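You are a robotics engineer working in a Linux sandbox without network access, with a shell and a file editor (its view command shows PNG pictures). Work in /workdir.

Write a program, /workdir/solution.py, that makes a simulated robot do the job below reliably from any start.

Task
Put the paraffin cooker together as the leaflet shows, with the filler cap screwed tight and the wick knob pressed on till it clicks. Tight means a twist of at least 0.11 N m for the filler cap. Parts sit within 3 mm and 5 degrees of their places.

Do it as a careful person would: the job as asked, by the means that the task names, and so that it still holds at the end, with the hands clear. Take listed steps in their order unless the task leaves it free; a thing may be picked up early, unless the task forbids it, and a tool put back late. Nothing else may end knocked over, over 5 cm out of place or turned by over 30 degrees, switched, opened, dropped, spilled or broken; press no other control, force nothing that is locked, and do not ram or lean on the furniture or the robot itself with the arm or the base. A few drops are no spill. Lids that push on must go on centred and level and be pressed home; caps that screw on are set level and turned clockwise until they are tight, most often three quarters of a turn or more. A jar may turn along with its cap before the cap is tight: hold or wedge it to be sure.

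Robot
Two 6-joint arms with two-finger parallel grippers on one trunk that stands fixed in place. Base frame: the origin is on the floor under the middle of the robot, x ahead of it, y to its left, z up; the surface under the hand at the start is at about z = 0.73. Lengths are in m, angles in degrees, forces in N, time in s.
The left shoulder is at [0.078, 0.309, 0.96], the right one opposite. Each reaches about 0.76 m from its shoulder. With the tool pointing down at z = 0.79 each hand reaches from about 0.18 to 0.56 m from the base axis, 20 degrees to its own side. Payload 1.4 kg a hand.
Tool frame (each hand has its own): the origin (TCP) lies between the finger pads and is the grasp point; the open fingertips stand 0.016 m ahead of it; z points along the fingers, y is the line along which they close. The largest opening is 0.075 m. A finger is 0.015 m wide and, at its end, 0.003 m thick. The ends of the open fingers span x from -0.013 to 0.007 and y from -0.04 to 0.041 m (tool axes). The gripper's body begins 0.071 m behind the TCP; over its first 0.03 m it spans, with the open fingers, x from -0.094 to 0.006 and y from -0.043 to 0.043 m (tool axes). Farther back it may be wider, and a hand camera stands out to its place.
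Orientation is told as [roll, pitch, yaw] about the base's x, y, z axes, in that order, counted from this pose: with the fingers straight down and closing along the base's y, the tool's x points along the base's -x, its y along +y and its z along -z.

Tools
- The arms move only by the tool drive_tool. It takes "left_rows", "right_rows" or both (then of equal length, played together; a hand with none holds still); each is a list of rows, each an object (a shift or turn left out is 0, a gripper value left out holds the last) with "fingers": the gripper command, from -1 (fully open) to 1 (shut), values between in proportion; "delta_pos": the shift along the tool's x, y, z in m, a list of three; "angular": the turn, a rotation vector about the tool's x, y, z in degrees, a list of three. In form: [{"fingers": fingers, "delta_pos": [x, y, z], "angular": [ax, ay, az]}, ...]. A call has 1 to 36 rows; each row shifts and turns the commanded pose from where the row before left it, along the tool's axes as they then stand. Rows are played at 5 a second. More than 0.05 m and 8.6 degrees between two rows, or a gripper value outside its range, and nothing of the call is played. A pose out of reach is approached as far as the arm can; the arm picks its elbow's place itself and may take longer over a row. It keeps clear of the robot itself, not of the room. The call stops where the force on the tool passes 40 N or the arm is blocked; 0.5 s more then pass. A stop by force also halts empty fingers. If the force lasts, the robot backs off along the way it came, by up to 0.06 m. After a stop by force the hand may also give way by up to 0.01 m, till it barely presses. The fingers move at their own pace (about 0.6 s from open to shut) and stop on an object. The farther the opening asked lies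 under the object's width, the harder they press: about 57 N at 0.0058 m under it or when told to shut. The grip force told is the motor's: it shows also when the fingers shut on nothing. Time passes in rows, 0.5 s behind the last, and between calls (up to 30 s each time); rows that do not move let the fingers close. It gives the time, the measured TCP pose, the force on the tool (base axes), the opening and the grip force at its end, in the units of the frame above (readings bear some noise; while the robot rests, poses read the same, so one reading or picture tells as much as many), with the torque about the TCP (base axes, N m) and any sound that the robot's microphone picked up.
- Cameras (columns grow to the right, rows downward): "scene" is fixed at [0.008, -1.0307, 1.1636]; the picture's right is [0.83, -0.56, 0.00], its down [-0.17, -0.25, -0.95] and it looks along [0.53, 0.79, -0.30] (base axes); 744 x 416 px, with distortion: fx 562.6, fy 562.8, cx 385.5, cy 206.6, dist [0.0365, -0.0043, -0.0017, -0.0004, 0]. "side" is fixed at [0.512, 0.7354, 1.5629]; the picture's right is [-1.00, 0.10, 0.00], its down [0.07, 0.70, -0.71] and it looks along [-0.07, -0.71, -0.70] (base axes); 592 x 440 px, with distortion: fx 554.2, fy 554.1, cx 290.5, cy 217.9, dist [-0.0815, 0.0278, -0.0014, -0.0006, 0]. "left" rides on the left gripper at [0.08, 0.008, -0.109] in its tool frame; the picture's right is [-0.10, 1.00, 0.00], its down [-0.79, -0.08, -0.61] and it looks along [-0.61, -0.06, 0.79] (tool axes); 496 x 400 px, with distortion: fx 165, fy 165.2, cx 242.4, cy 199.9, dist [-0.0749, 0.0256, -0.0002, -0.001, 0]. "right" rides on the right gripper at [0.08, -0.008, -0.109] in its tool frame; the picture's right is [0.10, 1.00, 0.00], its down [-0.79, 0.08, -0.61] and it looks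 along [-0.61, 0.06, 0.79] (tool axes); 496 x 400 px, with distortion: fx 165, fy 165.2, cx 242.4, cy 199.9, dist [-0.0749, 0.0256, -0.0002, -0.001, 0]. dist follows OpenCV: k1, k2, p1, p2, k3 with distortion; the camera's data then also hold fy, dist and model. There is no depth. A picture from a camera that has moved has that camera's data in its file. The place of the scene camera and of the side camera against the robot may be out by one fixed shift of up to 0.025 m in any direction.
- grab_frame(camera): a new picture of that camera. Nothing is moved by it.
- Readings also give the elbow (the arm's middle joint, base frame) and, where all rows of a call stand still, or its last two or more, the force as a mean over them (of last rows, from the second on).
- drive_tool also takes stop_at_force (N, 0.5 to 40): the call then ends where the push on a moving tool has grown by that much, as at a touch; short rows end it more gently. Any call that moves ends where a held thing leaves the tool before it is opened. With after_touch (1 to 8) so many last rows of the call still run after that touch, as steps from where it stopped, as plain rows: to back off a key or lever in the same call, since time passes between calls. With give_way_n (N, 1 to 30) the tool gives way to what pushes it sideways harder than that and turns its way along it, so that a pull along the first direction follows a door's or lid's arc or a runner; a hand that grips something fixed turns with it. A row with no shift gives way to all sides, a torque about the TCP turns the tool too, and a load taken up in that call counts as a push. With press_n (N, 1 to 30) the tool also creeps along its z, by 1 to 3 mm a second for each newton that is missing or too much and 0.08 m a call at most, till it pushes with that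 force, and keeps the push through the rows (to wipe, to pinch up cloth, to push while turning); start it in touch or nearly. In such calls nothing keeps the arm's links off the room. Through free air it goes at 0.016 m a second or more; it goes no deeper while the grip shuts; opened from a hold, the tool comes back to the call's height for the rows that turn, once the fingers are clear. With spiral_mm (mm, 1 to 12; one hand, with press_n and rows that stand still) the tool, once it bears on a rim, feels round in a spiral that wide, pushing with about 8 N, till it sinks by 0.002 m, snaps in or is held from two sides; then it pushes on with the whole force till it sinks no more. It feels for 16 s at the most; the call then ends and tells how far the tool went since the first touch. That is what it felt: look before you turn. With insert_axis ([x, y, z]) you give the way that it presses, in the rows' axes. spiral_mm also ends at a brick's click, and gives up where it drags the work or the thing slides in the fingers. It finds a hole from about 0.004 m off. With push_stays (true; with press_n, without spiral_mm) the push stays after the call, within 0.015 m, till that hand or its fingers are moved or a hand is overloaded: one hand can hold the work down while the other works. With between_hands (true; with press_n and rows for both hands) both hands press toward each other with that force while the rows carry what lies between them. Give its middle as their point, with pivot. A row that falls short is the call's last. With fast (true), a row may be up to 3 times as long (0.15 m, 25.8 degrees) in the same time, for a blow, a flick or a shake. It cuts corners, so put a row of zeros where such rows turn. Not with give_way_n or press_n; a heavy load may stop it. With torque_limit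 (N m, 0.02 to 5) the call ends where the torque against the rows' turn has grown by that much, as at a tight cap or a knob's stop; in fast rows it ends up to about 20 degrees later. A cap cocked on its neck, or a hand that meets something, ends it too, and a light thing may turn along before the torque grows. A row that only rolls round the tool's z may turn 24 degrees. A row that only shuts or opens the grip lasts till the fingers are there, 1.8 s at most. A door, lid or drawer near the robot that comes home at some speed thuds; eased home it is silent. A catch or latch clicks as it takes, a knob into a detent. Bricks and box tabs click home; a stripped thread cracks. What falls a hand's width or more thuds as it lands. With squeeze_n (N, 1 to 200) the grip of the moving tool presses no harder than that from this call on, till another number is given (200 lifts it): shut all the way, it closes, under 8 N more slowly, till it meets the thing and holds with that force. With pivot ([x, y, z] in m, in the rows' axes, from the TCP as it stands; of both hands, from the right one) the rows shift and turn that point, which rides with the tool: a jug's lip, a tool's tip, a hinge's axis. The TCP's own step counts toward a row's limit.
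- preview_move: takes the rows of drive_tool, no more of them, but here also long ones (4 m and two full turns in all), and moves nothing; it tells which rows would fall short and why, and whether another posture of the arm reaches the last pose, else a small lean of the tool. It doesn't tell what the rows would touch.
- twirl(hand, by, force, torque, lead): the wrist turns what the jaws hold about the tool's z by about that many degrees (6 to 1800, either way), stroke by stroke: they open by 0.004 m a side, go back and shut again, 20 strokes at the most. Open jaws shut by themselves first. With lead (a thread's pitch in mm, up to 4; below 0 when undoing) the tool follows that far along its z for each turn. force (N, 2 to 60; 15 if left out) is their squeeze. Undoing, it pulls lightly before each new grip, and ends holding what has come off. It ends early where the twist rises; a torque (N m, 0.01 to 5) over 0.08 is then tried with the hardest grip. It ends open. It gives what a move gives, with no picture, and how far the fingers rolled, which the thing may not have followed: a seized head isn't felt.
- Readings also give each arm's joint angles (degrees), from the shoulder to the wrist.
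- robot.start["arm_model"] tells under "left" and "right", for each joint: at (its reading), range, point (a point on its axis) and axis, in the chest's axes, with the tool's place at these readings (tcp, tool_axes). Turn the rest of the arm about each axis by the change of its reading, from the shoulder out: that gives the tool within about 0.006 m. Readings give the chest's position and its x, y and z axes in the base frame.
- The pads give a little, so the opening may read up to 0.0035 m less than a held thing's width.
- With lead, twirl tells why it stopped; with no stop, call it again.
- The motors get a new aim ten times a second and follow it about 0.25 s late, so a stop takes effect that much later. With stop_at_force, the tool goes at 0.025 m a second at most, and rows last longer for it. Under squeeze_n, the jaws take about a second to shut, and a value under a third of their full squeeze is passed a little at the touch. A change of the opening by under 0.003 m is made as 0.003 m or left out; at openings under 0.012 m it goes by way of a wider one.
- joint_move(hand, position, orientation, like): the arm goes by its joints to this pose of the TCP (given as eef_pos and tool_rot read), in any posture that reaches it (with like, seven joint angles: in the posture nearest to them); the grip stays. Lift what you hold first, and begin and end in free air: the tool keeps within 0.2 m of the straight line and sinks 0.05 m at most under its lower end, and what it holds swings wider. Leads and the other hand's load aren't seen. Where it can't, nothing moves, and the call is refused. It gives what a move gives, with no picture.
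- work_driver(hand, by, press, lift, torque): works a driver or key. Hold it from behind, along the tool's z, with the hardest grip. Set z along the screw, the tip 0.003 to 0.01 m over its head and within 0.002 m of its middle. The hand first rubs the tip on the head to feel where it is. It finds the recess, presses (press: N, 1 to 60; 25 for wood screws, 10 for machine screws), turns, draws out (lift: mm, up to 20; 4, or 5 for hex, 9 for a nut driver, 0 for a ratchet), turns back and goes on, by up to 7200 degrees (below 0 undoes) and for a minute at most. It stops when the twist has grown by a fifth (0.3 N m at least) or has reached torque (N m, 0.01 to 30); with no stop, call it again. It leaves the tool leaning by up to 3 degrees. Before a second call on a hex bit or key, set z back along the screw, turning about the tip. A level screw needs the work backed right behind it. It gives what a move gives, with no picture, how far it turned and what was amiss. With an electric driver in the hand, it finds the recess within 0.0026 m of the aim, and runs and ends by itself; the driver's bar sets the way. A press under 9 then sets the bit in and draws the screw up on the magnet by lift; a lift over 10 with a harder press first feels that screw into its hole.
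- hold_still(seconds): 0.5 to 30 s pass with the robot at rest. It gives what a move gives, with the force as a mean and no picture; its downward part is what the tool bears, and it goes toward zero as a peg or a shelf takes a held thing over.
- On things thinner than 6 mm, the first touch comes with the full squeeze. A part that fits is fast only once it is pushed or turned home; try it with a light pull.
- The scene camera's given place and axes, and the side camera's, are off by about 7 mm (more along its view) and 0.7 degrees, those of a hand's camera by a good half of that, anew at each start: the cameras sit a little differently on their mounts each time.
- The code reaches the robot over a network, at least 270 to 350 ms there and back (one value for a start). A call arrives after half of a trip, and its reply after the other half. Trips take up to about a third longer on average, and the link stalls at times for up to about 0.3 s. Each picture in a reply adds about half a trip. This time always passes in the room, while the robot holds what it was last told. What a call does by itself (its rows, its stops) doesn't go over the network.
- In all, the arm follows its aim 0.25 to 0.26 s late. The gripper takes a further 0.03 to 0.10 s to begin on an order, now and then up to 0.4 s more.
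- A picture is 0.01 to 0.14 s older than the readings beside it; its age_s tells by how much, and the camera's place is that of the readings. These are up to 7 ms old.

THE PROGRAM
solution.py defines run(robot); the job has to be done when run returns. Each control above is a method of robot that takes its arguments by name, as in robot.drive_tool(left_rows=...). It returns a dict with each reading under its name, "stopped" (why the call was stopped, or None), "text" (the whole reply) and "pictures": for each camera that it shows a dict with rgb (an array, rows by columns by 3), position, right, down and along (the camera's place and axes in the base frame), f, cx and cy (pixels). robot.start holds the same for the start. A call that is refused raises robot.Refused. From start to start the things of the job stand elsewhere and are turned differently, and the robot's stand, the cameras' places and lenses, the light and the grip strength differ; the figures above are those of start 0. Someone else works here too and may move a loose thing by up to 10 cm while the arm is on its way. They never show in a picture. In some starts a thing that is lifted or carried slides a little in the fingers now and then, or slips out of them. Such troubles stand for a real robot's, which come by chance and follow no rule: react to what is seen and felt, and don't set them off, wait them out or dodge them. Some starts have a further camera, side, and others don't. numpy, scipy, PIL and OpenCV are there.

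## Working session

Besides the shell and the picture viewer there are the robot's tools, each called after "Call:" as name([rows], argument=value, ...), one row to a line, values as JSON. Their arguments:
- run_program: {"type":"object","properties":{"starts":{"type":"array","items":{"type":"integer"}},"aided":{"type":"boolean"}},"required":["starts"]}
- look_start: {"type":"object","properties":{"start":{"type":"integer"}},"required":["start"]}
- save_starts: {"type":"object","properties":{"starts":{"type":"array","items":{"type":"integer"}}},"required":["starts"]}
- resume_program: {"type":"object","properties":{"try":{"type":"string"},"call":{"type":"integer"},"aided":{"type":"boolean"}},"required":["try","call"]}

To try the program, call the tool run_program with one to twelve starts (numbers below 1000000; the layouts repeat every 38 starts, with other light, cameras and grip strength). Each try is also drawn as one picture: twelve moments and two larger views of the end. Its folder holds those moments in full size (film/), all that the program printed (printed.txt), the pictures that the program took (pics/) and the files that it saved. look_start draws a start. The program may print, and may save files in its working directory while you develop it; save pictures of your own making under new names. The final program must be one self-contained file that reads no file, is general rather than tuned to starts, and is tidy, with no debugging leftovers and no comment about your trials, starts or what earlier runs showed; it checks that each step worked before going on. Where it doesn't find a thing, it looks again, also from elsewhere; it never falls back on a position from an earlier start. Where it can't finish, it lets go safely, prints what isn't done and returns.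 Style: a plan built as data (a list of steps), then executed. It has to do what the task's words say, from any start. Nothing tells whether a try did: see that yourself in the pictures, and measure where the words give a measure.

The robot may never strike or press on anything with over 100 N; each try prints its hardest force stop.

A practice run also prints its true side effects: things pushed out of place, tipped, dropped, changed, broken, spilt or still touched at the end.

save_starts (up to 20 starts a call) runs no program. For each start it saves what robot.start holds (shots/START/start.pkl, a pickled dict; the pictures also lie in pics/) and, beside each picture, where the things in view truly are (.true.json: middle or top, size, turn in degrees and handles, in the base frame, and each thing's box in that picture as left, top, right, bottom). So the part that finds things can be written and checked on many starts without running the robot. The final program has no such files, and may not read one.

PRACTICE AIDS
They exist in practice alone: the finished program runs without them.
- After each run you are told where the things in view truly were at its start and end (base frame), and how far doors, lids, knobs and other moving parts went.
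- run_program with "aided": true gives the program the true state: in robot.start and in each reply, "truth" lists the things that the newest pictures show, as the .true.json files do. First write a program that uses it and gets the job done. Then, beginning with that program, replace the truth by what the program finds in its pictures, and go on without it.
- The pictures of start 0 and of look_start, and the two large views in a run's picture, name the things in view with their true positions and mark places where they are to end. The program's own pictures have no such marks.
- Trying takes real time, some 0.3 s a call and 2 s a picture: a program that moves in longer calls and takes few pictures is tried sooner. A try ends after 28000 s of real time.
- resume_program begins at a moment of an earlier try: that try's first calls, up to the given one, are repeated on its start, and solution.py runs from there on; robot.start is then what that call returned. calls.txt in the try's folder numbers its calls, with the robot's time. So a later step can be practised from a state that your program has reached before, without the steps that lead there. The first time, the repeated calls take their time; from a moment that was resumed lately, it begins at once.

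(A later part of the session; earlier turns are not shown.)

```bash
cd /workdir && ./build.sh devlog && wc -l solution.py && python -c "import ast;ast.parse(open('solution.py').read())" && cat build.sh && cat src/devlog.py && ls
```

```text
2647 solution.py
#!/bin/bash
# build.sh [dev tails...]
cd /workdir/src; M="geom.py shape.py view.py hand.py parts.py arm.py track.py motion.py find.py scene.py work.py job.py"
for f in "$@"; do M="$M $f.py"; done
cat $M > ../solution.py; python3 -m py_compile ../solution.py
import pickle, time, sys, traceback
np.set_printoptions(precision=1, suppress=True, linewidth=200)
OUT = open('out.txt', 'w', buffering=1); SHOTS = []; CALLS = [0]; STATE = {'t': 0, 'truth': {}}; T0 = time.time()
def log(*a): print(f'[{CALLS[0]}]', *a, file=OUT)
def _wrap(cls, name, after=None, before=None):
    f = getattr(cls, name)
    def g(self, *a, **k):
        if before: before(self, *a, **k)
        r = f(self, *a, **k)
        if after: after(self, r, *a, **k)
        return r
    setattr(cls, name, g)
class Counted:
    def __init__(s, r): s._r = r; s.start = r.start; s.Refused = r.Refused; s.last = r.start
    def __getattr__(s, n):
        f = getattr(s._r, n)
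        def g(*a, **k):
            if n != 'preview_move': flush()
            if CALLS[0] > STATE.get('most', 1500): raise SystemError('too many calls')
            CALLS[0] += 1; r = f(*a, **k); s.last = r
            if 'time' in r: STATE['t'] = r['time']
            if r.get('truth') and n == 'grab_frame': STATE['truth'] = r['truth']
            odd = [l for l in r['text'].split('\n') if not (l.startswith(('left_', 'right_', 'chest', 'time')) or 'joints allow' in l)]
            odd = [l for l in odd if not l.startswith('stops so far')]
            if odd and n != 'grab_frame': log('   SAYS', ' | '.join(odd)[:300])
            return r
        return g
def short(t): return t.name.split()[0][:5] if 'tube' in t.name else t.name.replace('leg ', 'leg').split()[-1][:5]
def _shot(self, shot, hand):
    SHOTS.append(dict(n=CALLS[0], hand=hand.name, shot=shot, fits=[], truth=STATE['truth']))
def flush(final=False):
    job = STATE.get('job')
    if job and SHOTS and 'shot' in SHOTS[-1]:
        e = SHOTS[-1]; sh = e.pop('shot'); p = sh.picture
        e.update(png=cv2.imencode('.png', p.rgb.astype('u1'))[1], focal=p.focal, centre=p.centre, dist=p.dist, told=p.told, cam=sh.camera, reading=sh.reading, opening=sh.arm.opening, eye=sh.arm.eye,
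                 things={t.name: t.world for t in job.tracker.known()}, errors=sh.arm.errors.copy())
        if e['fits'] and len(e['fits']) < 20: log('   look', e['n'], e['hand'], ' '.join(e['fits']))
def _meas(self, fit, shot, thing, slack=None):
    if SHOTS and 'shot' in SHOTS[-1] and fit.count >= 10:
        SHOTS[-1]['fits'].append(f"{short(thing)}{'~' if slack is not None else ''}:{fit.count}/{fit.quality:.2f}/{fit.surprise:.1f}")
_wrap(Scene, 'shoot', after=_shot)
_wrap(Scene, '__init__', after=lambda s, r, *a: STATE.update(job=s))
_wrap(Tracker, 'measure', after=_meas)
def rel(job, part, at=None):
    T = inverse(job.tank.world) @ part.world
    return f"{(T[:3,3]-(0 if at is None else at))/MM} tilt {T[:2,2]/DEG} yaw {heading(T)/DEG:.0f}"
def true_of(t):
    c = [x for x in STATE['truth'] if x['name'] == {'tank': 'cooker tank'}.get(t.name, 'cooker leg' if t.kind is LEG else t.name)]
    return min(c, key=lambda x: np.linalg.norm(t.place[:2] - x['centre'][:2])) if c and t.pose is not None else None
def errs(job, *things):
    o = []
    for t in things or job.tracker.known():
        x = true_of(t)
        if x: o.append(f"{short(t)}{np.round(np.r_[t.place[:2] - x['centre'][:2], t.place[2] - x['foot_top_z'][0]] / MM).astype(int).tolist()}".replace(' ', '') + (f"/{wrap(heading(t.world) / DEG - x['yaw'] - 90, 90):.0f}" if t.kind.keyed else '') + (f"T{x['tilt']}" if x['tilt'] else ''))
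    return ' '.join(o)
def feel(h): return f"lag {h.lag / MM} F {h.force} Mz {h.moment[2]:.2f} open {h.opening / MM:.1f}"
def held(h): return (rel(STATE['job'], h.held) if h.held and STATE['job'].tank.pose is not None else f'z {h.tool[2, 3] / MM - 730:.1f}') + ' ' + feel(h)
def stamp(): return f"t {STATE['t']:.0f} real {time.time() - T0:.0f}"
def arms(job): return ' | '.join(f"{h.errors[:6] / DEG} {h.errors[6:9] / MM} {h.errors[9:12] / DEG} {h.errors[16:19] / MM}" for h in job.hands)
_wrap(Scene, 'take_stock', after=lambda s, r: log('STOCK', stamp(), errs(s), 'missing', [t.name for t in s.tracker.things if t.lost], '\n   ', arms(s)))
_wrap(Scene, 'look_for', before=lambda s, t: log('LOOK FOR', t.name), after=lambda s, r, t: log('found', t.place, errs(s, t)))
_wrap(Job, 'carry_out', before=lambda s, step: log('==', step.action, step.name, stamp()))
_wrap(Handling, 'take', before=lambda s, p, w: log(' take', p.name, w.hand.name, f'lean {w.lean / DEG:.0f} yaw {w.yaw / DEG:.0f} cost {w.cost:.1f}'),
      after=lambda s, r, p, w: log(' taken', p.pose[:3, 3] / MM, feel(w.hand), errs(s, p)))
_wrap(Handling, 'set_down', before=lambda s, h, seat: log(' set_down', seat.base and seat.base.name, seat.at / MM))
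_wrap(Handling, 'let_go', before=lambda s, h, seat: log(' let_go', held(h)))
_wrap(Handling, 'tipping_plan', after=lambda s, r, p, *a: log(' tip', p.name, p.place / MM, f'tilt {tilt_of(p.world) / DEG:.0f} to', r and (f'{tilt_of(r[0].landing) / DEG:.0f} at {r[1].at / MM}'), errs(s, p), stamp()))
_wrap(Handling, 'rake_plan', after=lambda s, r, p, seat: r and log(' rake', p.name, p.place / MM, 'to', r[0] / MM, r[1].name, f'lean {np.arccos(-r[4][2, 2]) / DEG:.0f}'))
_wrap(Handling, 'rake', after=lambda s, r, p, *a: log(' raked', p.place / MM, errs(s, p)))
_wrap(Handling, 'shove', before=lambda s, p, shift, h, T: log(' shove', p.name, shift / MM, h.name, f'lean {np.arccos(-T[2, 2]) / DEG:.0f} yaw {heading(T) / DEG:.0f}'))
_wrap(Hand, 'slide', after=lambda h, r, *a, **k: STATE.get('dragging') and log('   slide', r, h.tool[:3, 3] / MM, feel(h)))
def pose_of(p): return f"{np.round(apply(p.world, p.kind.middle) / MM - [0, 0, 730])} t{tilt_of(p.world) / DEG:.0f} h{heading(p.world) / DEG:.0f}"
def true_pose(p):
    x = true_of(p)
    return x and f"true {np.round(np.array(x['centre']) / MM - [0, 0, 730])} t{x['tilt']}"
_wrap(Scene, 'weigh', after=lambda s, r, p, *a: STATE.setdefault('w', []).append(f'{r[0]:.2f}/{tilt_of(p.world) / DEG:.0f}'))
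_wrap(Scene, 'inspect', after=lambda s, r, p, *a, **k: log(' inspect', p.name, r, *STATE.pop('w', []), pose_of(p), true_pose(p)))
_wrap(Hand, 'lower', after=lambda h, r, T: r or log('   lower', r, held(h)))
_wrap(Hand, 'touch_down', after=lambda h, r, *a: r or log('   touch', held(h)))
_wrap(Handling, 'caught_on_rim', after=lambda s, r, h, seat: log('   rim', held(h)))
def _put(s, r, part, step):
    flush(); x = true_of(part); k = true_of(s.tank)
    if x and k: log(' TRUE', part.name, np.round(rot_z(-(k['yaw'] + 90) * DEG)[:2, :2] @ np.subtract(x['centre'][:2], k['centre'][:2]) / MM), round(x['foot_top_z'][0] / MM - 730), 'tilt', x['tilt'], 'yaw', x['yaw'] - k['yaw'], errs(s, s.tank))
_wrap(Job, 'heights_seen', after=lambda s, r, *a: log('   seen', np.round(r, 2).tolist()))
_wrap(Job, 'offset_seen', after=lambda s, r, h, p: log('   offset', (p.place - s.top.place) / MM))
_wrap(Job, 'put_in', after=_put)
_wrap(Job, 'click', after=_put)
_wrap(Job, 'screw', after=_put)
_wrap(Hand, 'play', after=lambda h, r, *a, **k: STATE.get('twisting') and log('   twist', r, f'yaw {heading(h.tool) / DEG:.0f}', feel(h)))
_tw = Job.twist_cap
def _twist(*a):
    STATE['twisting'] = True; r = _tw(*a); STATE['twisting'] = False; return r
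Job.twist_cap = staticmethod(_twist)
_print = print
def print(*a, **k):
    if 'file' not in k: log('PRINT', *a)
    _print(*a, **k)
def dump():
    flush(); pickle.dump(SHOTS, open('shots.pkl', 'wb'))
_run = run
def run(robot):
    try:
        _run(Counted(robot))
    except Exception:
        log(traceback.format_exc()); _print(traceback.format_exc()[-600:])
    log('END', stamp()); dump()
__pycache__
ba.py
brief.sh
build.sh
capinfo.py
dev.py
dev2.py
e1.py
e10.py
e11.py
e12.py
e2.py
e3.py
e4.py
e5.py
e6.py
e7.py
e8.py
e9.py
ed.py
fake.py
fd.py
fitshape.py
mont.py
part.sh
pics
plan.py
rebuild.py
rect.py
relinfo.py
replay.py
runs
sec.sh
shots
show.py
small.sh
solution.py
src
src_013b
src_016
src_018a
src_019
src_020
src_022
src_old
start0
swell.py
t1.py
t10.py
t11.py
t12.py
t13.py
t14.py
t15.py
t16.py
t17.py
t18.py
t19.py
t2.py
t20.py
t21.py
t22.py
t23.py
t24.py
t25.py
t26.py
t27.py
t28.py
t29.py
t3.py
t30.py
t31.py
t32.py
t33.py
t34.py
t35.py
t36.py
t37.py
t38.py
t39.py
t4.py
t40.py
t41.py
t42.py
t43.py
t44.py
t45.py
t46.py
t47.py
t48.py
t49.py
t5.py
t50.py
t51.py
t52.py
t53.py
t54.py
t55.py
t56.py
t57.py
t58.py
t59.py
t6.py
t60.py
t61.py
t62.py
t63.py
t64.py
t7.py
t8.py
t9.py
tools_layout.py
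tr.py
v
```

Call:
run_program(starts=[1012,1013,1014,1015,1016,1017,1018,1019,1020,1021,1022,1023])

```text
start 1012: the program ran to its end; ended at 1040 s after 570 calls; force stops 0; side effects: none; picture: runs/024_start1012/film.png
truly, at the start (base frame, m): cooker tank middle [0.482, -0.035, 0.773], turned -91.0 degrees; wick carrier middle [0.334, 0.273, 0.749], turned 17.0 degrees; inner flame tube middle [0.364, -0.174, 0.772], turned 114.0 degrees; outer flame tube middle [0.349, -0.34, 0.772], turned -91.0 degrees; burner jacket middle [0.545, -0.482, 0.777], turned -51.0 degrees; flame spreader middle [0.343, -0.256, 0.744], turned -94.0 degrees; filler strainer middle [0.319, -0.04, 0.746], turned -108.0 degrees; cooker leg middle [0.46, 0.335, 0.798], turned -90.0 degrees; cooker leg middle [0.505, 0.335, 0.798], turned -90.0 degrees; cooker leg middle [0.55, 0.335, 0.798], turned -90.0 degrees; cooker leg middle [0.595, 0.335, 0.798], turned -90.0 degrees; cooker top middle [0.535, 0.196, 0.744], turned -90.0 degrees; pot stand middle [0.544, -0.256, 0.745], turned -95.0 degrees; filler cap middle [0.315, 0.085, 0.741], turned 53.0 degrees; wick knob middle [0.708, 0.277, 0.739], turned 173.0 degrees; blue mailer right inner wall middle [0.407, 0.535, 0.731], turned to 0.0 degrees (shut 90.0, open 0.0)
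truly, at the end (base frame, m): cooker tank middle [0.481, -0.033, 0.773], turned -90.0 degrees; wick carrier middle [0.481, -0.034, 0.799], turned -73.0 degrees; inner flame tube middle [0.482, -0.033, 0.844], turned 114.0 degrees; outer flame tube middle [0.482, -0.033, 0.838], turned -16.0 degrees; burner jacket middle [0.482, -0.034, 0.843], turned 6.0 degrees; flame spreader middle [0.482, -0.033, 0.89], turned -79.0 degrees; filler strainer middle [0.482, 0.044, 0.802], turned -78.0 degrees; cooker leg middle [0.538, -0.09, 0.842], turned -134.0 degrees; cooker leg middle [0.538, 0.023, 0.842], turned -135.0 degrees; cooker leg middle [0.425, -0.09, 0.842], turned -134.0 degrees; cooker leg middle [0.425, 0.023, 0.842], turned -135.0 degrees; cooker top middle [0.482, -0.033, 0.907], turned -90.0 degrees; pot stand middle [0.483, -0.033, 0.923], turned -89.0 degrees; filler cap middle [0.481, 0.044, 0.81], turned 53.0 degrees; wick knob middle [0.404, -0.034, 0.81], turned 143.0 degrees; blue mailer right front ear middle [0.324, 0.603, 0.731], turned to -0.0 degrees (shut 90.0, open 0.0)
truly, parts that move: blue mailer right inner wall turns from 90 (shut) to 0 (open) degrees: 0 at the start, 0 to 0 on the way, 0 at the end; blue mailer right front ear turns from 90 (shut) to 0 (open) degrees: -0 at the start, -0 to -0 on the way, -0 at the end

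start 1013: the program ran to its end; ended at 1224 s after 670 calls; force stops 0; side effects: none; picture: runs/024_start1013/film.png
truly, at the start (base frame, m): cooker tank middle [0.422, -0.145, 0.773], turned -90.0 degrees; wick carrier middle [0.327, -0.309, 0.749], turned 102.0 degrees; inner flame tube middle [0.285, -0.036, 0.772], turned 155.0 degrees; outer flame tube middle [0.338, -0.52, 0.772], turned 126.0 degrees; burner jacket middle [0.519, -0.55, 0.777], turned 3.0 degrees; flame spreader middle [0.274, -0.123, 0.744], turned 162.0 degrees; filler strainer middle [0.696, 0.124, 0.746], turned 65.0 degrees; cooker leg middle [0.41, 0.235, 0.798], turned -90.0 degrees; cooker leg middle [0.455, 0.235, 0.798], turned -90.0 degrees; cooker leg middle [0.5, 0.235, 0.798], turned -90.0 degrees; cooker leg middle [0.545, 0.235, 0.798], turned -90.0 degrees; cooker top middle [0.469, 0.076, 0.744], turned -94.0 degrees; pot stand middle [0.494, -0.358, 0.745], turned -89.0 degrees; filler cap middle [0.292, 0.071, 0.741], turned -106.0 degrees; wick knob middle [0.282, 0.153, 0.739], turned 12.0 degrees; blue mailer right inner wall middle [0.357, 0.435, 0.731], turned to 0.0 degrees (shut 90.0, open 0.0)
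truly, at the end (base frame, m): cooker tank middle [0.43, -0.151, 0.773], turned -97.0 degrees; wick carrier middle [0.43, -0.151, 0.799], turned 25.0 degrees; inner flame tube middle [0.43, -0.15, 0.844], turned 127.0 degrees; outer flame tube middle [0.429, -0.151, 0.838], turned 179.0 degrees; burner jacket middle [0.43, -0.151, 0.843], turned 58.0 degrees; flame spreader middle [0.43, -0.15, 0.89], turned 125.0 degrees; filler strainer middle [0.438, -0.075, 0.802], turned 62.0 degrees; cooker leg middle [0.479, -0.214, 0.842], turned -111.0 degrees; cooker leg middle [0.493, -0.101, 0.842], turned -142.0 degrees; cooker leg middle [0.367, -0.2, 0.842], turned -142.0 degrees; cooker leg middle [0.38, -0.088, 0.842], turned -131.0 degrees; cooker top middle [0.43, -0.15, 0.907], turned -97.0 degrees; pot stand middle [0.43, -0.15, 0.923], turned -97.0 degrees; filler cap middle [0.439, -0.074, 0.81], turned -128.0 degrees; wick knob middle [0.353, -0.142, 0.81], turned -41.0 degrees; blue mailer right wall top middle [0.357, 0.466, 0.731], turned to 0.0 degrees (shut 90.0, open 0.0)
truly, parts that move: blue mailer right inner wall turns from 90 (shut) to 0 (open) degrees: 0 at the start, 0 to 0 on the way, 0 at the end; blue mailer right front ear turns from 90 (shut) to 0 (open) degrees: -0 at the start, -0 to -0 on the way, -0 at the end; blue mailer right wall top turns from 90 (shut) to 0 (open) degrees: 0 at the start, 0 to 0 on the way, 0 at the end
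put in wick carrier: the right hand cannot bring the wick carrier there; trying again

start 1014: the program ran to its end; ended at 1033 s after 572 calls; force stops 0; side effects: none; picture: runs/024_start1014/film.png
truly, at the start (base frame, m): cooker tank middle [0.47, -0.2, 0.773], turned -90.0 degrees; wick carrier middle [0.304, -0.405, 0.749], turned -65.0 degrees; inner flame tube middle [0.61, -0.242, 0.772], turned -68.0 degrees; outer flame tube middle [0.4, -0.431, 0.772], turned -66.0 degrees; burner jacket middle [0.349, -0.576, 0.777], turned -149.0 degrees; flame spreader middle [0.312, -0.25, 0.744], turned -34.0 degrees; filler strainer middle [0.301, 0.259, 0.746], turned -22.0 degrees; cooker leg middle [0.46, 0.185, 0.798], turned -90.0 degrees; cooker leg middle [0.505, 0.185, 0.798], turned -90.0 degrees; cooker leg middle [0.55, 0.185, 0.798], turned -90.0 degrees; cooker leg middle [0.595, 0.185, 0.798], turned -90.0 degrees; cooker top middle [0.496, 0.029, 0.744], turned -96.0 degrees; pot stand middle [0.563, -0.454, 0.745], turned -90.0 degrees; filler cap middle [0.338, 0.031, 0.741], turned 143.0 degrees; wick knob middle [0.652, 0.235, 0.739], turned 9.0 degrees; blue mailer right front ear middle [0.324, 0.453, 0.731], turned to -0.0 degrees (shut 90.0, open 0.0)
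truly, at the end (base frame, m): cooker tank middle [0.471, -0.2, 0.773], turned -90.0 degrees; wick carrier middle [0.472, -0.2, 0.799], turned 11.0 degrees; inner flame tube middle [0.472, -0.2, 0.844], turned -68.0 degrees; outer flame tube middle [0.472, -0.201, 0.838], turned -36.0 degrees; burner jacket middle [0.471, -0.2, 0.843], turned -89.0 degrees; flame spreader middle [0.471, -0.201, 0.89], turned -48.0 degrees; cooker leg middle [0.528, -0.257, 0.842], turned -91.0 degrees; cooker leg middle [0.414, -0.257, 0.842], turned -90.0 degrees; cooker leg middle [0.528, -0.144, 0.842], turned -135.0 degrees; cooker leg middle [0.414, -0.144, 0.842], turned -123.0 degrees; cooker top middle [0.471, -0.2, 0.907], turned -90.0 degrees; pot stand middle [0.472, -0.201, 0.923], turned -90.0 degrees; filler cap middle [0.471, -0.123, 0.81], turned 159.0 degrees; wick knob middle [0.394, -0.2, 0.81], turned 39.0 degrees; blue mailer right front ear middle [0.324, 0.453, 0.731], turned to -0.0 degrees (shut 90.0, open 0.0); blue mailer front wall middle [0.323, 0.57, 0.731], turned to 0.0 degrees (shut 90.0, open 0.0)
truly, parts that move: blue mailer right front ear turns from 90 (shut) to 0 (open) degrees: -0 at the start, -0 to -0 on the way, -0 at the end; blue mailer right inner wall turns from 90 (shut) to 0 (open) degrees: 0 at the start, 0 to 0 on the way, 0 at the end; blue mailer front wall turns from 90 (shut) to 0 (open) degrees: 0 at the start, 0 to 0 on the way, 0 at the end

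start 1015: the program ran to its end; ended at 1044 s after 595 calls; force stops 0; side effects: none; picture: runs/024_start1015/film.png
truly, at the start (base frame, m): cooker tank middle [0.505, 0.004, 0.773], turned 87.0 degrees; wick carrier middle [0.322, 0.176, 0.749], turned -13.0 degrees; inner flame tube middle [0.377, -0.284, 0.772], turned 176.0 degrees; outer flame tube middle [0.518, -0.172, 0.772], turned 171.0 degrees; burner jacket middle [0.374, -0.423, 0.777], turned 41.0 degrees; flame spreader middle [0.6, -0.163, 0.744], turned 156.0 degrees; filler strainer middle [0.329, 0.061, 0.746], turned 48.0 degrees; cooker leg middle [0.459, 0.385, 0.798], turned -90.0 degrees; cooker leg middle [0.504, 0.385, 0.798], turned -90.0 degrees; cooker leg middle [0.549, 0.385, 0.798], turned -90.0 degrees; cooker leg middle [0.594, 0.385, 0.798], turned -90.0 degrees; cooker top middle [0.537, 0.233, 0.744], turned -90.0 degrees; pot stand middle [0.563, -0.412, 0.745], turned 92.0 degrees; filler cap middle [0.313, 0.383, 0.741], turned 136.0 degrees; wick knob middle [0.366, -0.023, 0.739], turned 36.0 degrees; blue mailer right inner wall middle [0.407, 0.585, 0.731], turned to 0.0 degrees (shut 90.0, open 0.0)
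truly, at the end (base frame, m): cooker tank middle [0.506, 0.003, 0.773], turned 87.0 degrees; wick carrier middle [0.506, 0.004, 0.799], turned -47.0 degrees; inner flame tube middle [0.506, 0.004, 0.844], turned -161.0 degrees; outer flame tube middle [0.506, 0.004, 0.838], turned -177.0 degrees; burner jacket middle [0.506, 0.004, 0.843], turned 126.0 degrees; flame spreader middle [0.506, 0.005, 0.89], turned 168.0 degrees; filler strainer middle [0.501, -0.073, 0.802], turned 30.0 degrees; cooker leg middle [0.559, -0.056, 0.842], turned -124.0 degrees; cooker leg middle [0.565, 0.057, 0.842], turned -123.0 degrees; cooker leg middle [0.446, -0.05, 0.842], turned -138.0 degrees; cooker leg middle [0.452, 0.063, 0.842], turned -152.0 degrees; cooker top middle [0.505, 0.003, 0.907], turned -93.0 degrees; pot stand middle [0.505, 0.004, 0.923], turned 87.0 degrees; filler cap middle [0.501, -0.073, 0.81], turned -2.0 degrees; wick knob middle [0.582, -0.001, 0.81], turned 75.0 degrees; blue mailer right inner wall middle [0.407, 0.585, 0.731], turned to 0.0 degrees (shut 90.0, open 0.0)
truly, parts that move: blue mailer right inner wall turns from 90 (shut) to 0 (open) degrees: 0 at the start, 0 to 0 on the way, 0 at the end

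start 1016: the program ran to its end; ended at 995 s after 553 calls; force stops 0; side effects: none; picture: runs/024_start1016/film.png
truly, at the start (base frame, m): cooker tank middle [0.467, -0.057, 0.773], turned -90.0 degrees; wick carrier middle [0.317, -0.08, 0.749], turned -125.0 degrees; inner flame tube middle [0.292, -0.187, 0.772], turned -15.0 degrees; outer flame tube middle [0.318, -0.403, 0.772], turned -179.0 degrees; burner jacket middle [0.566, -0.461, 0.777], turned -101.0 degrees; flame spreader middle [0.404, -0.342, 0.744], turned 87.0 degrees; filler strainer middle [0.499, 0.389, 0.746], turned 97.0 degrees; cooker leg middle [0.459, 0.335, 0.798], turned -90.0 degrees; cooker leg middle [0.504, 0.335, 0.798], turned -90.0 degrees; cooker leg middle [0.549, 0.335, 0.798], turned -90.0 degrees; cooker leg middle [0.594, 0.335, 0.798], turned -90.0 degrees; cooker top middle [0.498, 0.171, 0.744], turned -90.0 degrees; pot stand middle [0.556, -0.286, 0.745], turned -88.0 degrees; filler cap middle [0.285, 0.08, 0.741], turned -74.0 degrees; wick knob middle [0.358, 0.293, 0.739], turned -106.0 degrees
truly, at the end (base frame, m): cooker tank middle [0.468, -0.057, 0.773], turned -91.0 degrees; wick carrier middle [0.469, -0.057, 0.799], turned -127.0 degrees; inner flame tube middle [0.468, -0.057, 0.844], turned -31.0 degrees; outer flame tube middle [0.468, -0.057, 0.838], turned -106.0 degrees; burner jacket middle [0.468, -0.056, 0.843], turned -59.0 degrees; flame spreader middle [0.468, -0.057, 0.89], turned 116.0 degrees; filler strainer middle [0.47, 0.02, 0.802], turned 126.0 degrees; cooker leg middle [0.523, -0.115, 0.842], turned -136.0 degrees; cooker leg middle [0.526, -0.001, 0.842], turned -136.0 degrees; cooker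 leg middle [0.41, -0.112, 0.842], turned -136.0 degrees; cooker leg middle [0.412, 0.001, 0.842], turned -137.0 degrees; cooker top middle [0.468, -0.057, 0.907], turned -91.0 degrees; pot stand middle [0.468, -0.056, 0.923], turned -91.0 degrees; filler cap middle [0.469, 0.02, 0.81], turned -61.0 degrees; wick knob middle [0.391, -0.055, 0.81], turned -107.0 degrees; blue mailer right front ear middle [0.324, 0.603, 0.731], turned to -0.0 degrees (shut 90.0, open 0.0)
truly, parts that move: blue mailer right inner wall turns from 90 (shut) to 0 (open) degrees: 0 at the start, 0 to 0 on the way, 0 at the end; blue mailer right front ear turns from 90 (shut) to 0 (open) degrees: -0 at the start, -0 to -0 on the way, -0 at the end

start 1017: the program ran to its end; ended at 1014 s after 560 calls; force stops 0; side effects: none; picture: runs/024_start1017/film.png
truly, at the start (base frame, m): cooker tank middle [0.417, -0.103, 0.773], turned -90.0 degrees; wick carrier middle [0.31, 0.128, 0.749], turned 111.0 degrees; inner flame tube middle [0.3, -0.373, 0.772], turned 86.0 degrees; outer flame tube middle [0.335, -0.475, 0.772], turned 85.0 degrees; burner jacket middle [0.449, -0.526, 0.777], turned 66.0 degrees; flame spreader middle [0.303, -0.282, 0.744], turned -72.0 degrees; filler strainer middle [0.247, -0.198, 0.746], turned 8.0 degrees; cooker leg middle [0.41, 0.285, 0.798], turned -90.0 degrees; cooker leg middle [0.455, 0.285, 0.798], turned -90.0 degrees; cooker leg middle [0.5, 0.285, 0.798], turned -90.0 degrees; cooker leg middle [0.545, 0.285, 0.798], turned -90.0 degrees; cooker top middle [0.458, 0.141, 0.744], turned -91.0 degrees; pot stand middle [0.493, -0.328, 0.745], turned -94.0 degrees; filler cap middle [0.276, -0.124, 0.741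], turned -42.0 degrees; wick knob middle [0.288, 0.037, 0.739], turned -70.0 degrees; blue mailer right inner wall middle [0.357, 0.485, 0.731], turned to 0.0 degrees (shut 90.0, open 0.0)
truly, at the end (base frame, m): cooker tank middle [0.421, -0.106, 0.773], turned -96.0 degrees; wick carrier middle [0.421, -0.106, 0.799], turned 90.0 degrees; inner flame tube middle [0.421, -0.105, 0.844], turned 140.0 degrees; outer flame tube middle [0.42, -0.105, 0.838], turned 138.0 degrees; burner jacket middle [0.421, -0.106, 0.843], turned 121.0 degrees; flame spreader middle [0.421, -0.105, 0.89], turned -94.0 degrees; filler strainer middle [0.429, -0.029, 0.802], turned -29.0 degrees; cooker leg middle [0.471, -0.168, 0.842], turned -142.0 degrees; cooker leg middle [0.483, -0.055, 0.842], turned -141.0 degrees; cooker leg middle [0.358, -0.156, 0.842], turned -141.0 degrees; cooker leg middle [0.37, -0.043, 0.842], turned -141.0 degrees; cooker top middle [0.421, -0.106, 0.907], turned -96.0 degrees; pot stand middle [0.421, -0.105, 0.923], turned -96.0 degrees; filler cap middle [0.429, -0.029, 0.81], turned -49.0 degrees; wick knob middle [0.344, -0.097, 0.81], turned -136.0 degrees; blue mailer right inner wall middle [0.357, 0.485, 0.731], turned to 0.0 degrees (shut 90.0, open 0.0)
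truly, parts that move: blue mailer right inner wall turns from 90 (shut) to 0 (open) degrees: 0 at the start, 0 to 0 on the way, 0 at the end; blue mailer right front ear turns from 90 (shut) to 0 (open) degrees: -0 at the start, -0 to -0 on the way, -0 at the end

start 1018: the program ran to its end; ended at 1027 s after 570 calls; force stops 0; side effects: none; picture: runs/024_start1018/film.png
truly, at the start (base frame, m): cooker tank middle [0.43, -0.056, 0.773], turned -89.0 degrees; wick carrier middle [0.263, -0.151, 0.749], turned 11.0 degrees; inner flame tube middle [0.352, -0.257, 0.772], turned -176.0 degrees; outer flame tube middle [0.322, -0.382, 0.772], turned -92.0 degrees; burner jacket middle [0.474, -0.429, 0.777], turned -93.0 degrees; flame spreader middle [0.334, -0.48, 0.744], turned 109.0 degrees; filler strainer middle [0.566, -0.001, 0.746], turned 114.0 degrees; cooker leg middle [0.409, 0.335, 0.798], turned -90.0 degrees; cooker leg middle [0.454, 0.335, 0.798], turned -90.0 degrees; cooker leg middle [0.499, 0.335, 0.798], turned -90.0 degrees; cooker leg middle [0.544, 0.335, 0.798], turned -90.0 degrees; cooker top middle [0.453, 0.178, 0.744], turned -82.0 degrees; pot stand middle [0.492, -0.267, 0.745], turned -90.0 degrees; filler cap middle [0.294, 0.356, 0.741], turned -175.0 degrees; wick knob middle [0.332, 0.412, 0.739], turned 74.0 degrees; blue mailer right inner wall middle [0.357, 0.535, 0.731], turned to 0.0 degrees (shut 90.0, open 0.0)
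truly, at the end (base frame, m): cooker tank middle [0.431, -0.056, 0.773], turned -93.0 degrees; wick carrier middle [0.431, -0.057, 0.799], turned 38.0 degrees; inner flame tube middle [0.431, -0.057, 0.844], turned -150.0 degrees; outer flame tube middle [0.43, -0.057, 0.838], turned -35.0 degrees; burner jacket middle [0.432, -0.057, 0.843], turned -49.0 degrees; flame spreader middle [0.432, -0.056, 0.89], turned -178.0 degrees; filler strainer middle [0.434, 0.021, 0.802], turned 141.0 degrees; cooker leg middle [0.484, -0.116, 0.842], turned -138.0 degrees; cooker leg middle [0.49, -0.002, 0.842], turned -138.0 degrees; cooker leg middle [0.371, -0.11, 0.842], turned -138.0 degrees; cooker leg middle [0.377, 0.003, 0.842], turned -138.0 degrees; cooker top middle [0.43, -0.056, 0.907], turned -93.0 degrees; pot stand middle [0.431, -0.055, 0.923], turned -93.0 degrees; filler cap middle [0.435, 0.021, 0.81], turned 91.0 degrees; wick knob middle [0.354, -0.052, 0.81], turned 56.0 degrees; blue mailer right inner wall middle [0.357, 0.535, 0.731], turned to 0.0 degrees (shut 90.0, open 0.0)
truly, parts that move: blue mailer right inner wall turns from 90 (shut) to 0 (open) degrees: 0 at the start, 0 to 0 on the way, 0 at the end

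start 1019: the program ran to its end; ended at 1035 s after 581 calls; force stops 0; side effects: none; picture: runs/024_start1019/film.png
truly, at the start (base frame, m): cooker tank middle [0.479, -0.132, 0.773], turned -91.0 degrees; wick carrier middle [0.322, 0.106, 0.749], turned -29.0 degrees; inner flame tube middle [0.621, -0.205, 0.772], turned -104.0 degrees; outer flame tube middle [0.305, -0.284, 0.772], turned -62.0 degrees; burner jacket middle [0.638, -0.578, 0.777], turned 99.0 degrees; flame spreader middle [0.311, -0.446, 0.744], turned -60.0 degrees; filler strainer middle [0.309, -0.104, 0.746], turned -114.0 degrees; cooker leg middle [0.46, 0.235, 0.798], turned -90.0 degrees; cooker leg middle [0.505, 0.235, 0.798], turned -90.0 degrees; cooker leg middle [0.55, 0.235, 0.798], turned -90.0 degrees; cooker leg middle [0.595, 0.235, 0.798], turned -90.0 degrees; cooker top middle [0.537, 0.083, 0.744], turned -90.0 degrees; pot stand middle [0.501, -0.391, 0.745], turned 4.0 degrees; filler cap middle [0.338, 0.198, 0.741], turned -172.0 degrees; wick knob middle [0.694, 0.236, 0.739], turned 36.0 degrees; blue mailer right front ear middle [0.324, 0.503, 0.731], turned to -0.0 degrees (shut 90.0, open 0.0)
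truly, at the end (base frame, m): cooker tank middle [0.496, -0.131, 0.773], turned -96.0 degrees; wick carrier middle [0.496, -0.131, 0.799], turned -65.0 degrees; inner flame tube middle [0.496, -0.131, 0.844], turned -95.0 degrees; outer flame tube middle [0.495, -0.13, 0.838], turned -98.0 degrees; burner jacket middle [0.496, -0.131, 0.843], turned 135.0 degrees; flame spreader middle [0.496, -0.131, 0.89], turned 24.0 degrees; filler strainer middle [0.504, -0.054, 0.802], turned -135.0 degrees; cooker leg middle [0.546, -0.193, 0.842], turned -110.0 degrees; cooker leg middle [0.558, -0.081, 0.842], turned -140.0 degrees; cooker leg middle [0.433, -0.181, 0.842], turned -141.0 degrees; cooker leg middle [0.445, -0.069, 0.842], turned -141.0 degrees; cooker top middle [0.496, -0.131, 0.907], turned -96.0 degrees; pot stand middle [0.495, -0.131, 0.923], turned -6.0 degrees; filler cap middle [0.504, -0.055, 0.81], turned 167.0 degrees; wick knob middle [0.419, -0.123, 0.81], turned 30.0 degrees; blue mailer right front ear middle [0.324, 0.503, 0.731], turned to -0.0 degrees (shut 90.0, open 0.0)
truly, parts that move: blue mailer right front ear turns from 90 (shut) to 0 (open) degrees: -0 at the start, -0 to -0 on the way, -0 at the end; blue mailer right inner wall turns from 90 (shut) to 0 (open) degrees: 0 at the start, 0 to 0 on the way, 0 at the end

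start 1020: the program ran to its end; ended at 1072 s after 591 calls; force stops 0; side effects: none; picture: runs/024_start1020/film.png
truly, at the start (base frame, m): cooker tank middle [0.43, -0.047, 0.773], turned -87.0 degrees; wick carrier middle [0.343, 0.131, 0.749], turned 127.0 degrees; inner flame tube middle [0.255, -0.357, 0.772], turned -80.0 degrees; outer flame tube middle [0.268, -0.447, 0.772], turned -2.0 degrees; burner jacket middle [0.437, -0.43, 0.777], turned -92.0 degrees; flame spreader middle [0.3, -0.212, 0.744], turned -134.0 degrees; filler strainer middle [0.329, 0.234, 0.746], turned -141.0 degrees; cooker leg middle [0.41, 0.335, 0.798], turned -90.0 degrees; cooker leg middle [0.455, 0.335, 0.798], turned -90.0 degrees; cooker leg middle [0.5, 0.335, 0.798], turned -90.0 degrees; cooker leg middle [0.545, 0.335, 0.798], turned -90.0 degrees; cooker top middle [0.487, 0.183, 0.744], turned -90.0 degrees; pot stand middle [0.492, -0.267, 0.745], turned -90.0 degrees; filler cap middle [0.266, -0.069, 0.741], turned -46.0 degrees; wick knob middle [0.258, 0.051, 0.739], turned -46.0 degrees; blue mailer right inner wall middle [0.357, 0.535, 0.731], turned to 0.0 degrees (shut 90.0, open 0.0)
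truly, at the end (base frame, m): cooker tank middle [0.43, -0.046, 0.773], turned -89.0 degrees; wick carrier middle [0.429, -0.046, 0.799], turned 96.0 degrees; inner flame tube middle [0.43, -0.046, 0.844], turned 26.0 degrees; outer flame tube middle [0.43, -0.047, 0.838], turned 88.0 degrees; burner jacket middle [0.431, -0.046, 0.843], turned -45.0 degrees; flame spreader middle [0.429, -0.046, 0.89], turned -147.0 degrees; filler strainer middle [0.427, 0.031, 0.802], turned -127.0 degrees; cooker leg middle [0.488, -0.101, 0.842], turned -133.0 degrees; cooker leg middle [0.485, 0.012, 0.842], turned -134.0 degrees; cooker leg middle [0.374, -0.104, 0.842], turned -134.0 degrees; cooker leg middle [0.372, 0.009, 0.842], turned -134.0 degrees; cooker top middle [0.43, -0.046, 0.907], turned -89.0 degrees; pot stand middle [0.429, -0.045, 0.923], turned -88.0 degrees; filler cap middle [0.428, 0.031, 0.81], turned -45.0 degrees; wick knob middle [0.353, -0.048, 0.81], turned -103.0 degrees; blue mailer right inner wall middle [0.357, 0.535, 0.731], turned to 0.0 degrees (shut 90.0, open 0.0)
truly, parts that move: blue mailer right inner wall turns from 90 (shut) to 0 (open) degrees: 0 at the start, 0 to 0 on the way, 0 at the end
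put in filler strainer: the filler strainer is not where it was; trying again

start 1021: the program ran to its end; ended at 1019 s after 565 calls; force stops 0; side effects: none; picture: runs/024_start1021/film.png
truly, at the start (base frame, m): cooker tank middle [0.422, -0.054, 0.773], turned -86.0 degrees; wick carrier middle [0.255, 0.026, 0.749], turned -54.0 degrees; inner flame tube middle [0.344, -0.226, 0.772], turned -116.0 degrees; outer flame tube middle [0.265, -0.261, 0.772], turned 16.0 degrees; burner jacket middle [0.423, -0.471, 0.777], turned -81.0 degrees; flame spreader middle [0.268, -0.379, 0.744], turned -128.0 degrees; filler strainer middle [0.463, 0.378, 0.746], turned -123.0 degrees; cooker leg middle [0.41, 0.335, 0.798], turned -90.0 degrees; cooker leg middle [0.455, 0.335, 0.798], turned -90.0 degrees; cooker leg middle [0.5, 0.335, 0.798], turned -90.0 degrees; cooker leg middle [0.545, 0.335, 0.798], turned -90.0 degrees; cooker top middle [0.488, 0.2, 0.744], turned -95.0 degrees; pot stand middle [0.492, -0.267, 0.745], turned -90.0 degrees; filler cap middle [0.64, 0.204, 0.741], turned -121.0 degrees; wick knob middle [0.345, 0.091, 0.739], turned -53.0 degrees; blue mailer right inner wall middle [0.357, 0.535, 0.731], turned to 0.0 degrees (shut 90.0, open 0.0)
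truly, at the end (base frame, m): cooker tank middle [0.421, -0.054, 0.773], turned -84.0 degrees; inner flame tube middle [0.421, -0.054, 0.844], turned -98.0 degrees; outer flame tube middle [0.421, -0.055, 0.838], turned -8.0 degrees; burner jacket middle [0.421, -0.054, 0.843], turned -29.0 degrees; flame spreader middle [0.421, -0.055, 0.89], turned -17.0 degrees; filler strainer middle [0.412, 0.022, 0.802], turned 112.0 degrees; cooker leg middle [0.483, -0.104, 0.842], turned -129.0 degrees; cooker leg middle [0.37, -0.117, 0.842], turned -129.0 degrees; cooker leg middle [0.471, 0.008, 0.842], turned -129.0 degrees; cooker leg middle [0.359, -0.004, 0.842], turned -129.0 degrees; cooker top middle [0.421, -0.054, 0.907], turned -174.0 degrees; pot stand middle [0.422, -0.053, 0.923], turned -84.0 degrees; filler cap middle [0.413, 0.022, 0.81], turned -143.0 degrees; wick knob middle [0.344, -0.062, 0.81], turned -92.0 degrees; blue mailer right inner wall middle [0.357, 0.535, 0.731], turned to 0.0 degrees (shut 90.0, open 0.0); blue mailer right front ear middle [0.274, 0.603, 0.731], turned to -0.0 degrees (shut 90.0, open 0.0)
truly, parts that move: blue mailer right inner wall turns from 90 (shut) to 0 (open) degrees: 0 at the start, 0 to 0 on the way, 0 at the end; blue mailer right front ear turns from 90 (shut) to 0 (open) degrees: -0 at the start, -0 to -0 on the way, -0 at the end

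start 1022: the program ran to its end; ended at 1212 s after 618 calls; force stops 0; side effects: none; picture: runs/024_start1022/film.png
truly, at the start (base frame, m): cooker tank middle [0.288, -0.042, 0.773], turned 2.0 degrees; wick carrier middle [0.273, 0.173, 0.749], turned 129.0 degrees; inner flame tube middle [0.513, 0.024, 0.772], turned -79.0 degrees; outer flame tube middle [0.21, -0.244, 0.772], turned -141.0 degrees; burner jacket middle [0.405, -0.485, 0.777], turned 159.0 degrees; flame spreader middle [0.288, -0.343, 0.744], turned 77.0 degrees; filler strainer middle [0.285, 0.325, 0.746], turned 31.0 degrees; cooker leg middle [0.359, 0.335, 0.798], turned -90.0 degrees; cooker leg middle [0.404, 0.335, 0.798], turned -90.0 degrees; cooker leg middle [0.449, 0.335, 0.798], turned -90.0 degrees; cooker leg middle [0.494, 0.335, 0.798], turned -90.0 degrees; cooker top middle [0.443, 0.191, 0.744], turned -94.0 degrees; pot stand middle [0.438, -0.275, 0.745], turned -88.0 degrees; filler cap middle [0.297, 0.25, 0.741], turned 15.0 degrees; wick knob middle [0.193, 0.233, 0.739], turned -133.0 degrees; cooker leaflet middle [0.667, -0.06, 0.863], turned -89.0 degrees
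truly, at the end (base frame, m): cooker tank middle [0.288, -0.04, 0.773], turned -1.0 degrees; wick carrier middle [0.288, -0.04, 0.799], turned 118.0 degrees; inner flame tube middle [0.288, -0.04, 0.844], turned -109.0 degrees; outer flame tube middle [0.289, -0.041, 0.838], turned -72.0 degrees; burner jacket middle [0.288, -0.04, 0.843], turned -126.0 degrees; flame spreader middle [0.287, -0.04, 0.89], turned 167.0 degrees; filler strainer middle [0.211, -0.039, 0.802], turned 47.0 degrees; cooker leg middle [0.344, -0.098, 0.842], turned -135.0 degrees; cooker leg middle [0.231, -0.097, 0.842], turned -135.0 degrees; cooker leg middle [0.345, 0.015, 0.842], turned -135.0 degrees; cooker leg middle [0.232, 0.017, 0.842], turned -136.0 degrees; cooker top middle [0.288, -0.04, 0.907], turned -90.0 degrees; pot stand middle [0.287, -0.039, 0.923], turned 0.0 degrees; filler cap middle [0.211, -0.04, 0.81], turned 0.0 degrees; candle pack middle [0.422, 0.448, 0.748], turned 0.0 degrees; blue mailer right back ear middle [0.389, 0.603, 0.731], turned to 0.0 degrees (shut 90.0, open 0.0)
truly, parts that move: blue mailer right inner wall turns from 90 (shut) to 0 (open) degrees: 0 at the start, 0 to 0 on the way, 0 at the end; blue mailer right outer wall turns from 90 (shut) to 0 (open) degrees: -0 at the start, -0 to -0 on the way, -0 at the end; blue mailer right back ear turns from 90 (shut) to 0 (open) degrees: 0 at the start, 0 to 0 on the way, 0 at the end
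put in outer flame tube: the outer flame tube is not where it was; trying again
put in pot stand: the pot stand is off centre; trying again

start 1023: the program ran to its end; ended at 1027 s after 580 calls; force stops 0; side effects: none; picture: runs/024_start1023/film.png
truly, at the start (base frame, m): cooker tank middle [0.458, -0.091, 0.773], turned -91.0 degrees; wick carrier middle [0.405, -0.24, 0.749], turned 90.0 degrees; inner flame tube middle [0.295, -0.159, 0.772], turned -69.0 degrees; outer flame tube middle [0.381, -0.377, 0.772], turned 30.0 degrees; burner jacket middle [0.548, -0.491, 0.777], turned -94.0 degrees; flame spreader middle [0.414, -0.476, 0.744], turned -130.0 degrees; filler strainer middle [0.299, 0.13, 0.746], turned -179.0 degrees; cooker leg middle [0.46, 0.285, 0.798], turned -90.0 degrees; cooker leg middle [0.505, 0.285, 0.798], turned -90.0 degrees; cooker leg middle [0.55, 0.285, 0.798], turned -90.0 degrees; cooker leg middle [0.595, 0.285, 0.798], turned -90.0 degrees; cooker top middle [0.527, 0.134, 0.744], turned -87.0 degrees; pot stand middle [0.542, -0.317, 0.745], turned -90.0 degrees; filler cap middle [0.295, 0.006, 0.741], turned 85.0 degrees; wick knob middle [0.354, 0.375, 0.739], turned 104.0 degrees; blue mailer right front ear middle [0.324, 0.553, 0.731], turned to -0.0 degrees (shut 90.0, open 0.0)
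truly, at the end (base frame, m): cooker tank middle [0.458, -0.09, 0.773], turned -90.0 degrees; wick carrier middle [0.458, -0.091, 0.799], turned 91.0 degrees; inner flame tube middle [0.458, -0.091, 0.844], turned -84.0 degrees; outer flame tube middle [0.458, -0.09, 0.838], turned 75.0 degrees; burner jacket middle [0.458, -0.09, 0.843], turned -32.0 degrees; flame spreader middle [0.458, -0.09, 0.89], turned -70.0 degrees; filler strainer middle [0.458, -0.013, 0.802], turned 146.0 degrees; cooker leg middle [0.515, -0.147, 0.842], turned -135.0 degrees; cooker leg middle [0.514, -0.034, 0.842], turned -135.0 degrees; cooker leg middle [0.401, -0.147, 0.842], turned -135.0 degrees; cooker leg middle [0.401, -0.034, 0.842], turned -135.0 degrees; cooker top middle [0.458, -0.091, 0.907], turned -90.0 degrees; pot stand middle [0.459, -0.09, 0.923], turned -89.0 degrees; filler cap middle [0.457, -0.013, 0.81], turned 101.0 degrees; wick knob middle [0.381, -0.091, 0.81], turned 74.0 degrees; blue mailer right front ear middle [0.324, 0.553, 0.731], turned to -0.0 degrees (shut 90.0, open 0.0)
truly, parts that move: blue mailer right front ear turns from 90 (shut) to 0 (open) degrees: -0 at the start, -0 to -0 on the way, -0 at the end; blue mailer right inner wall turns from 90 (shut) to 0 (open) degrees: 0 at the start, 0 to 0 on the way, 0 at the end
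put in cooker top: the cooker top is not where it was; trying again
```

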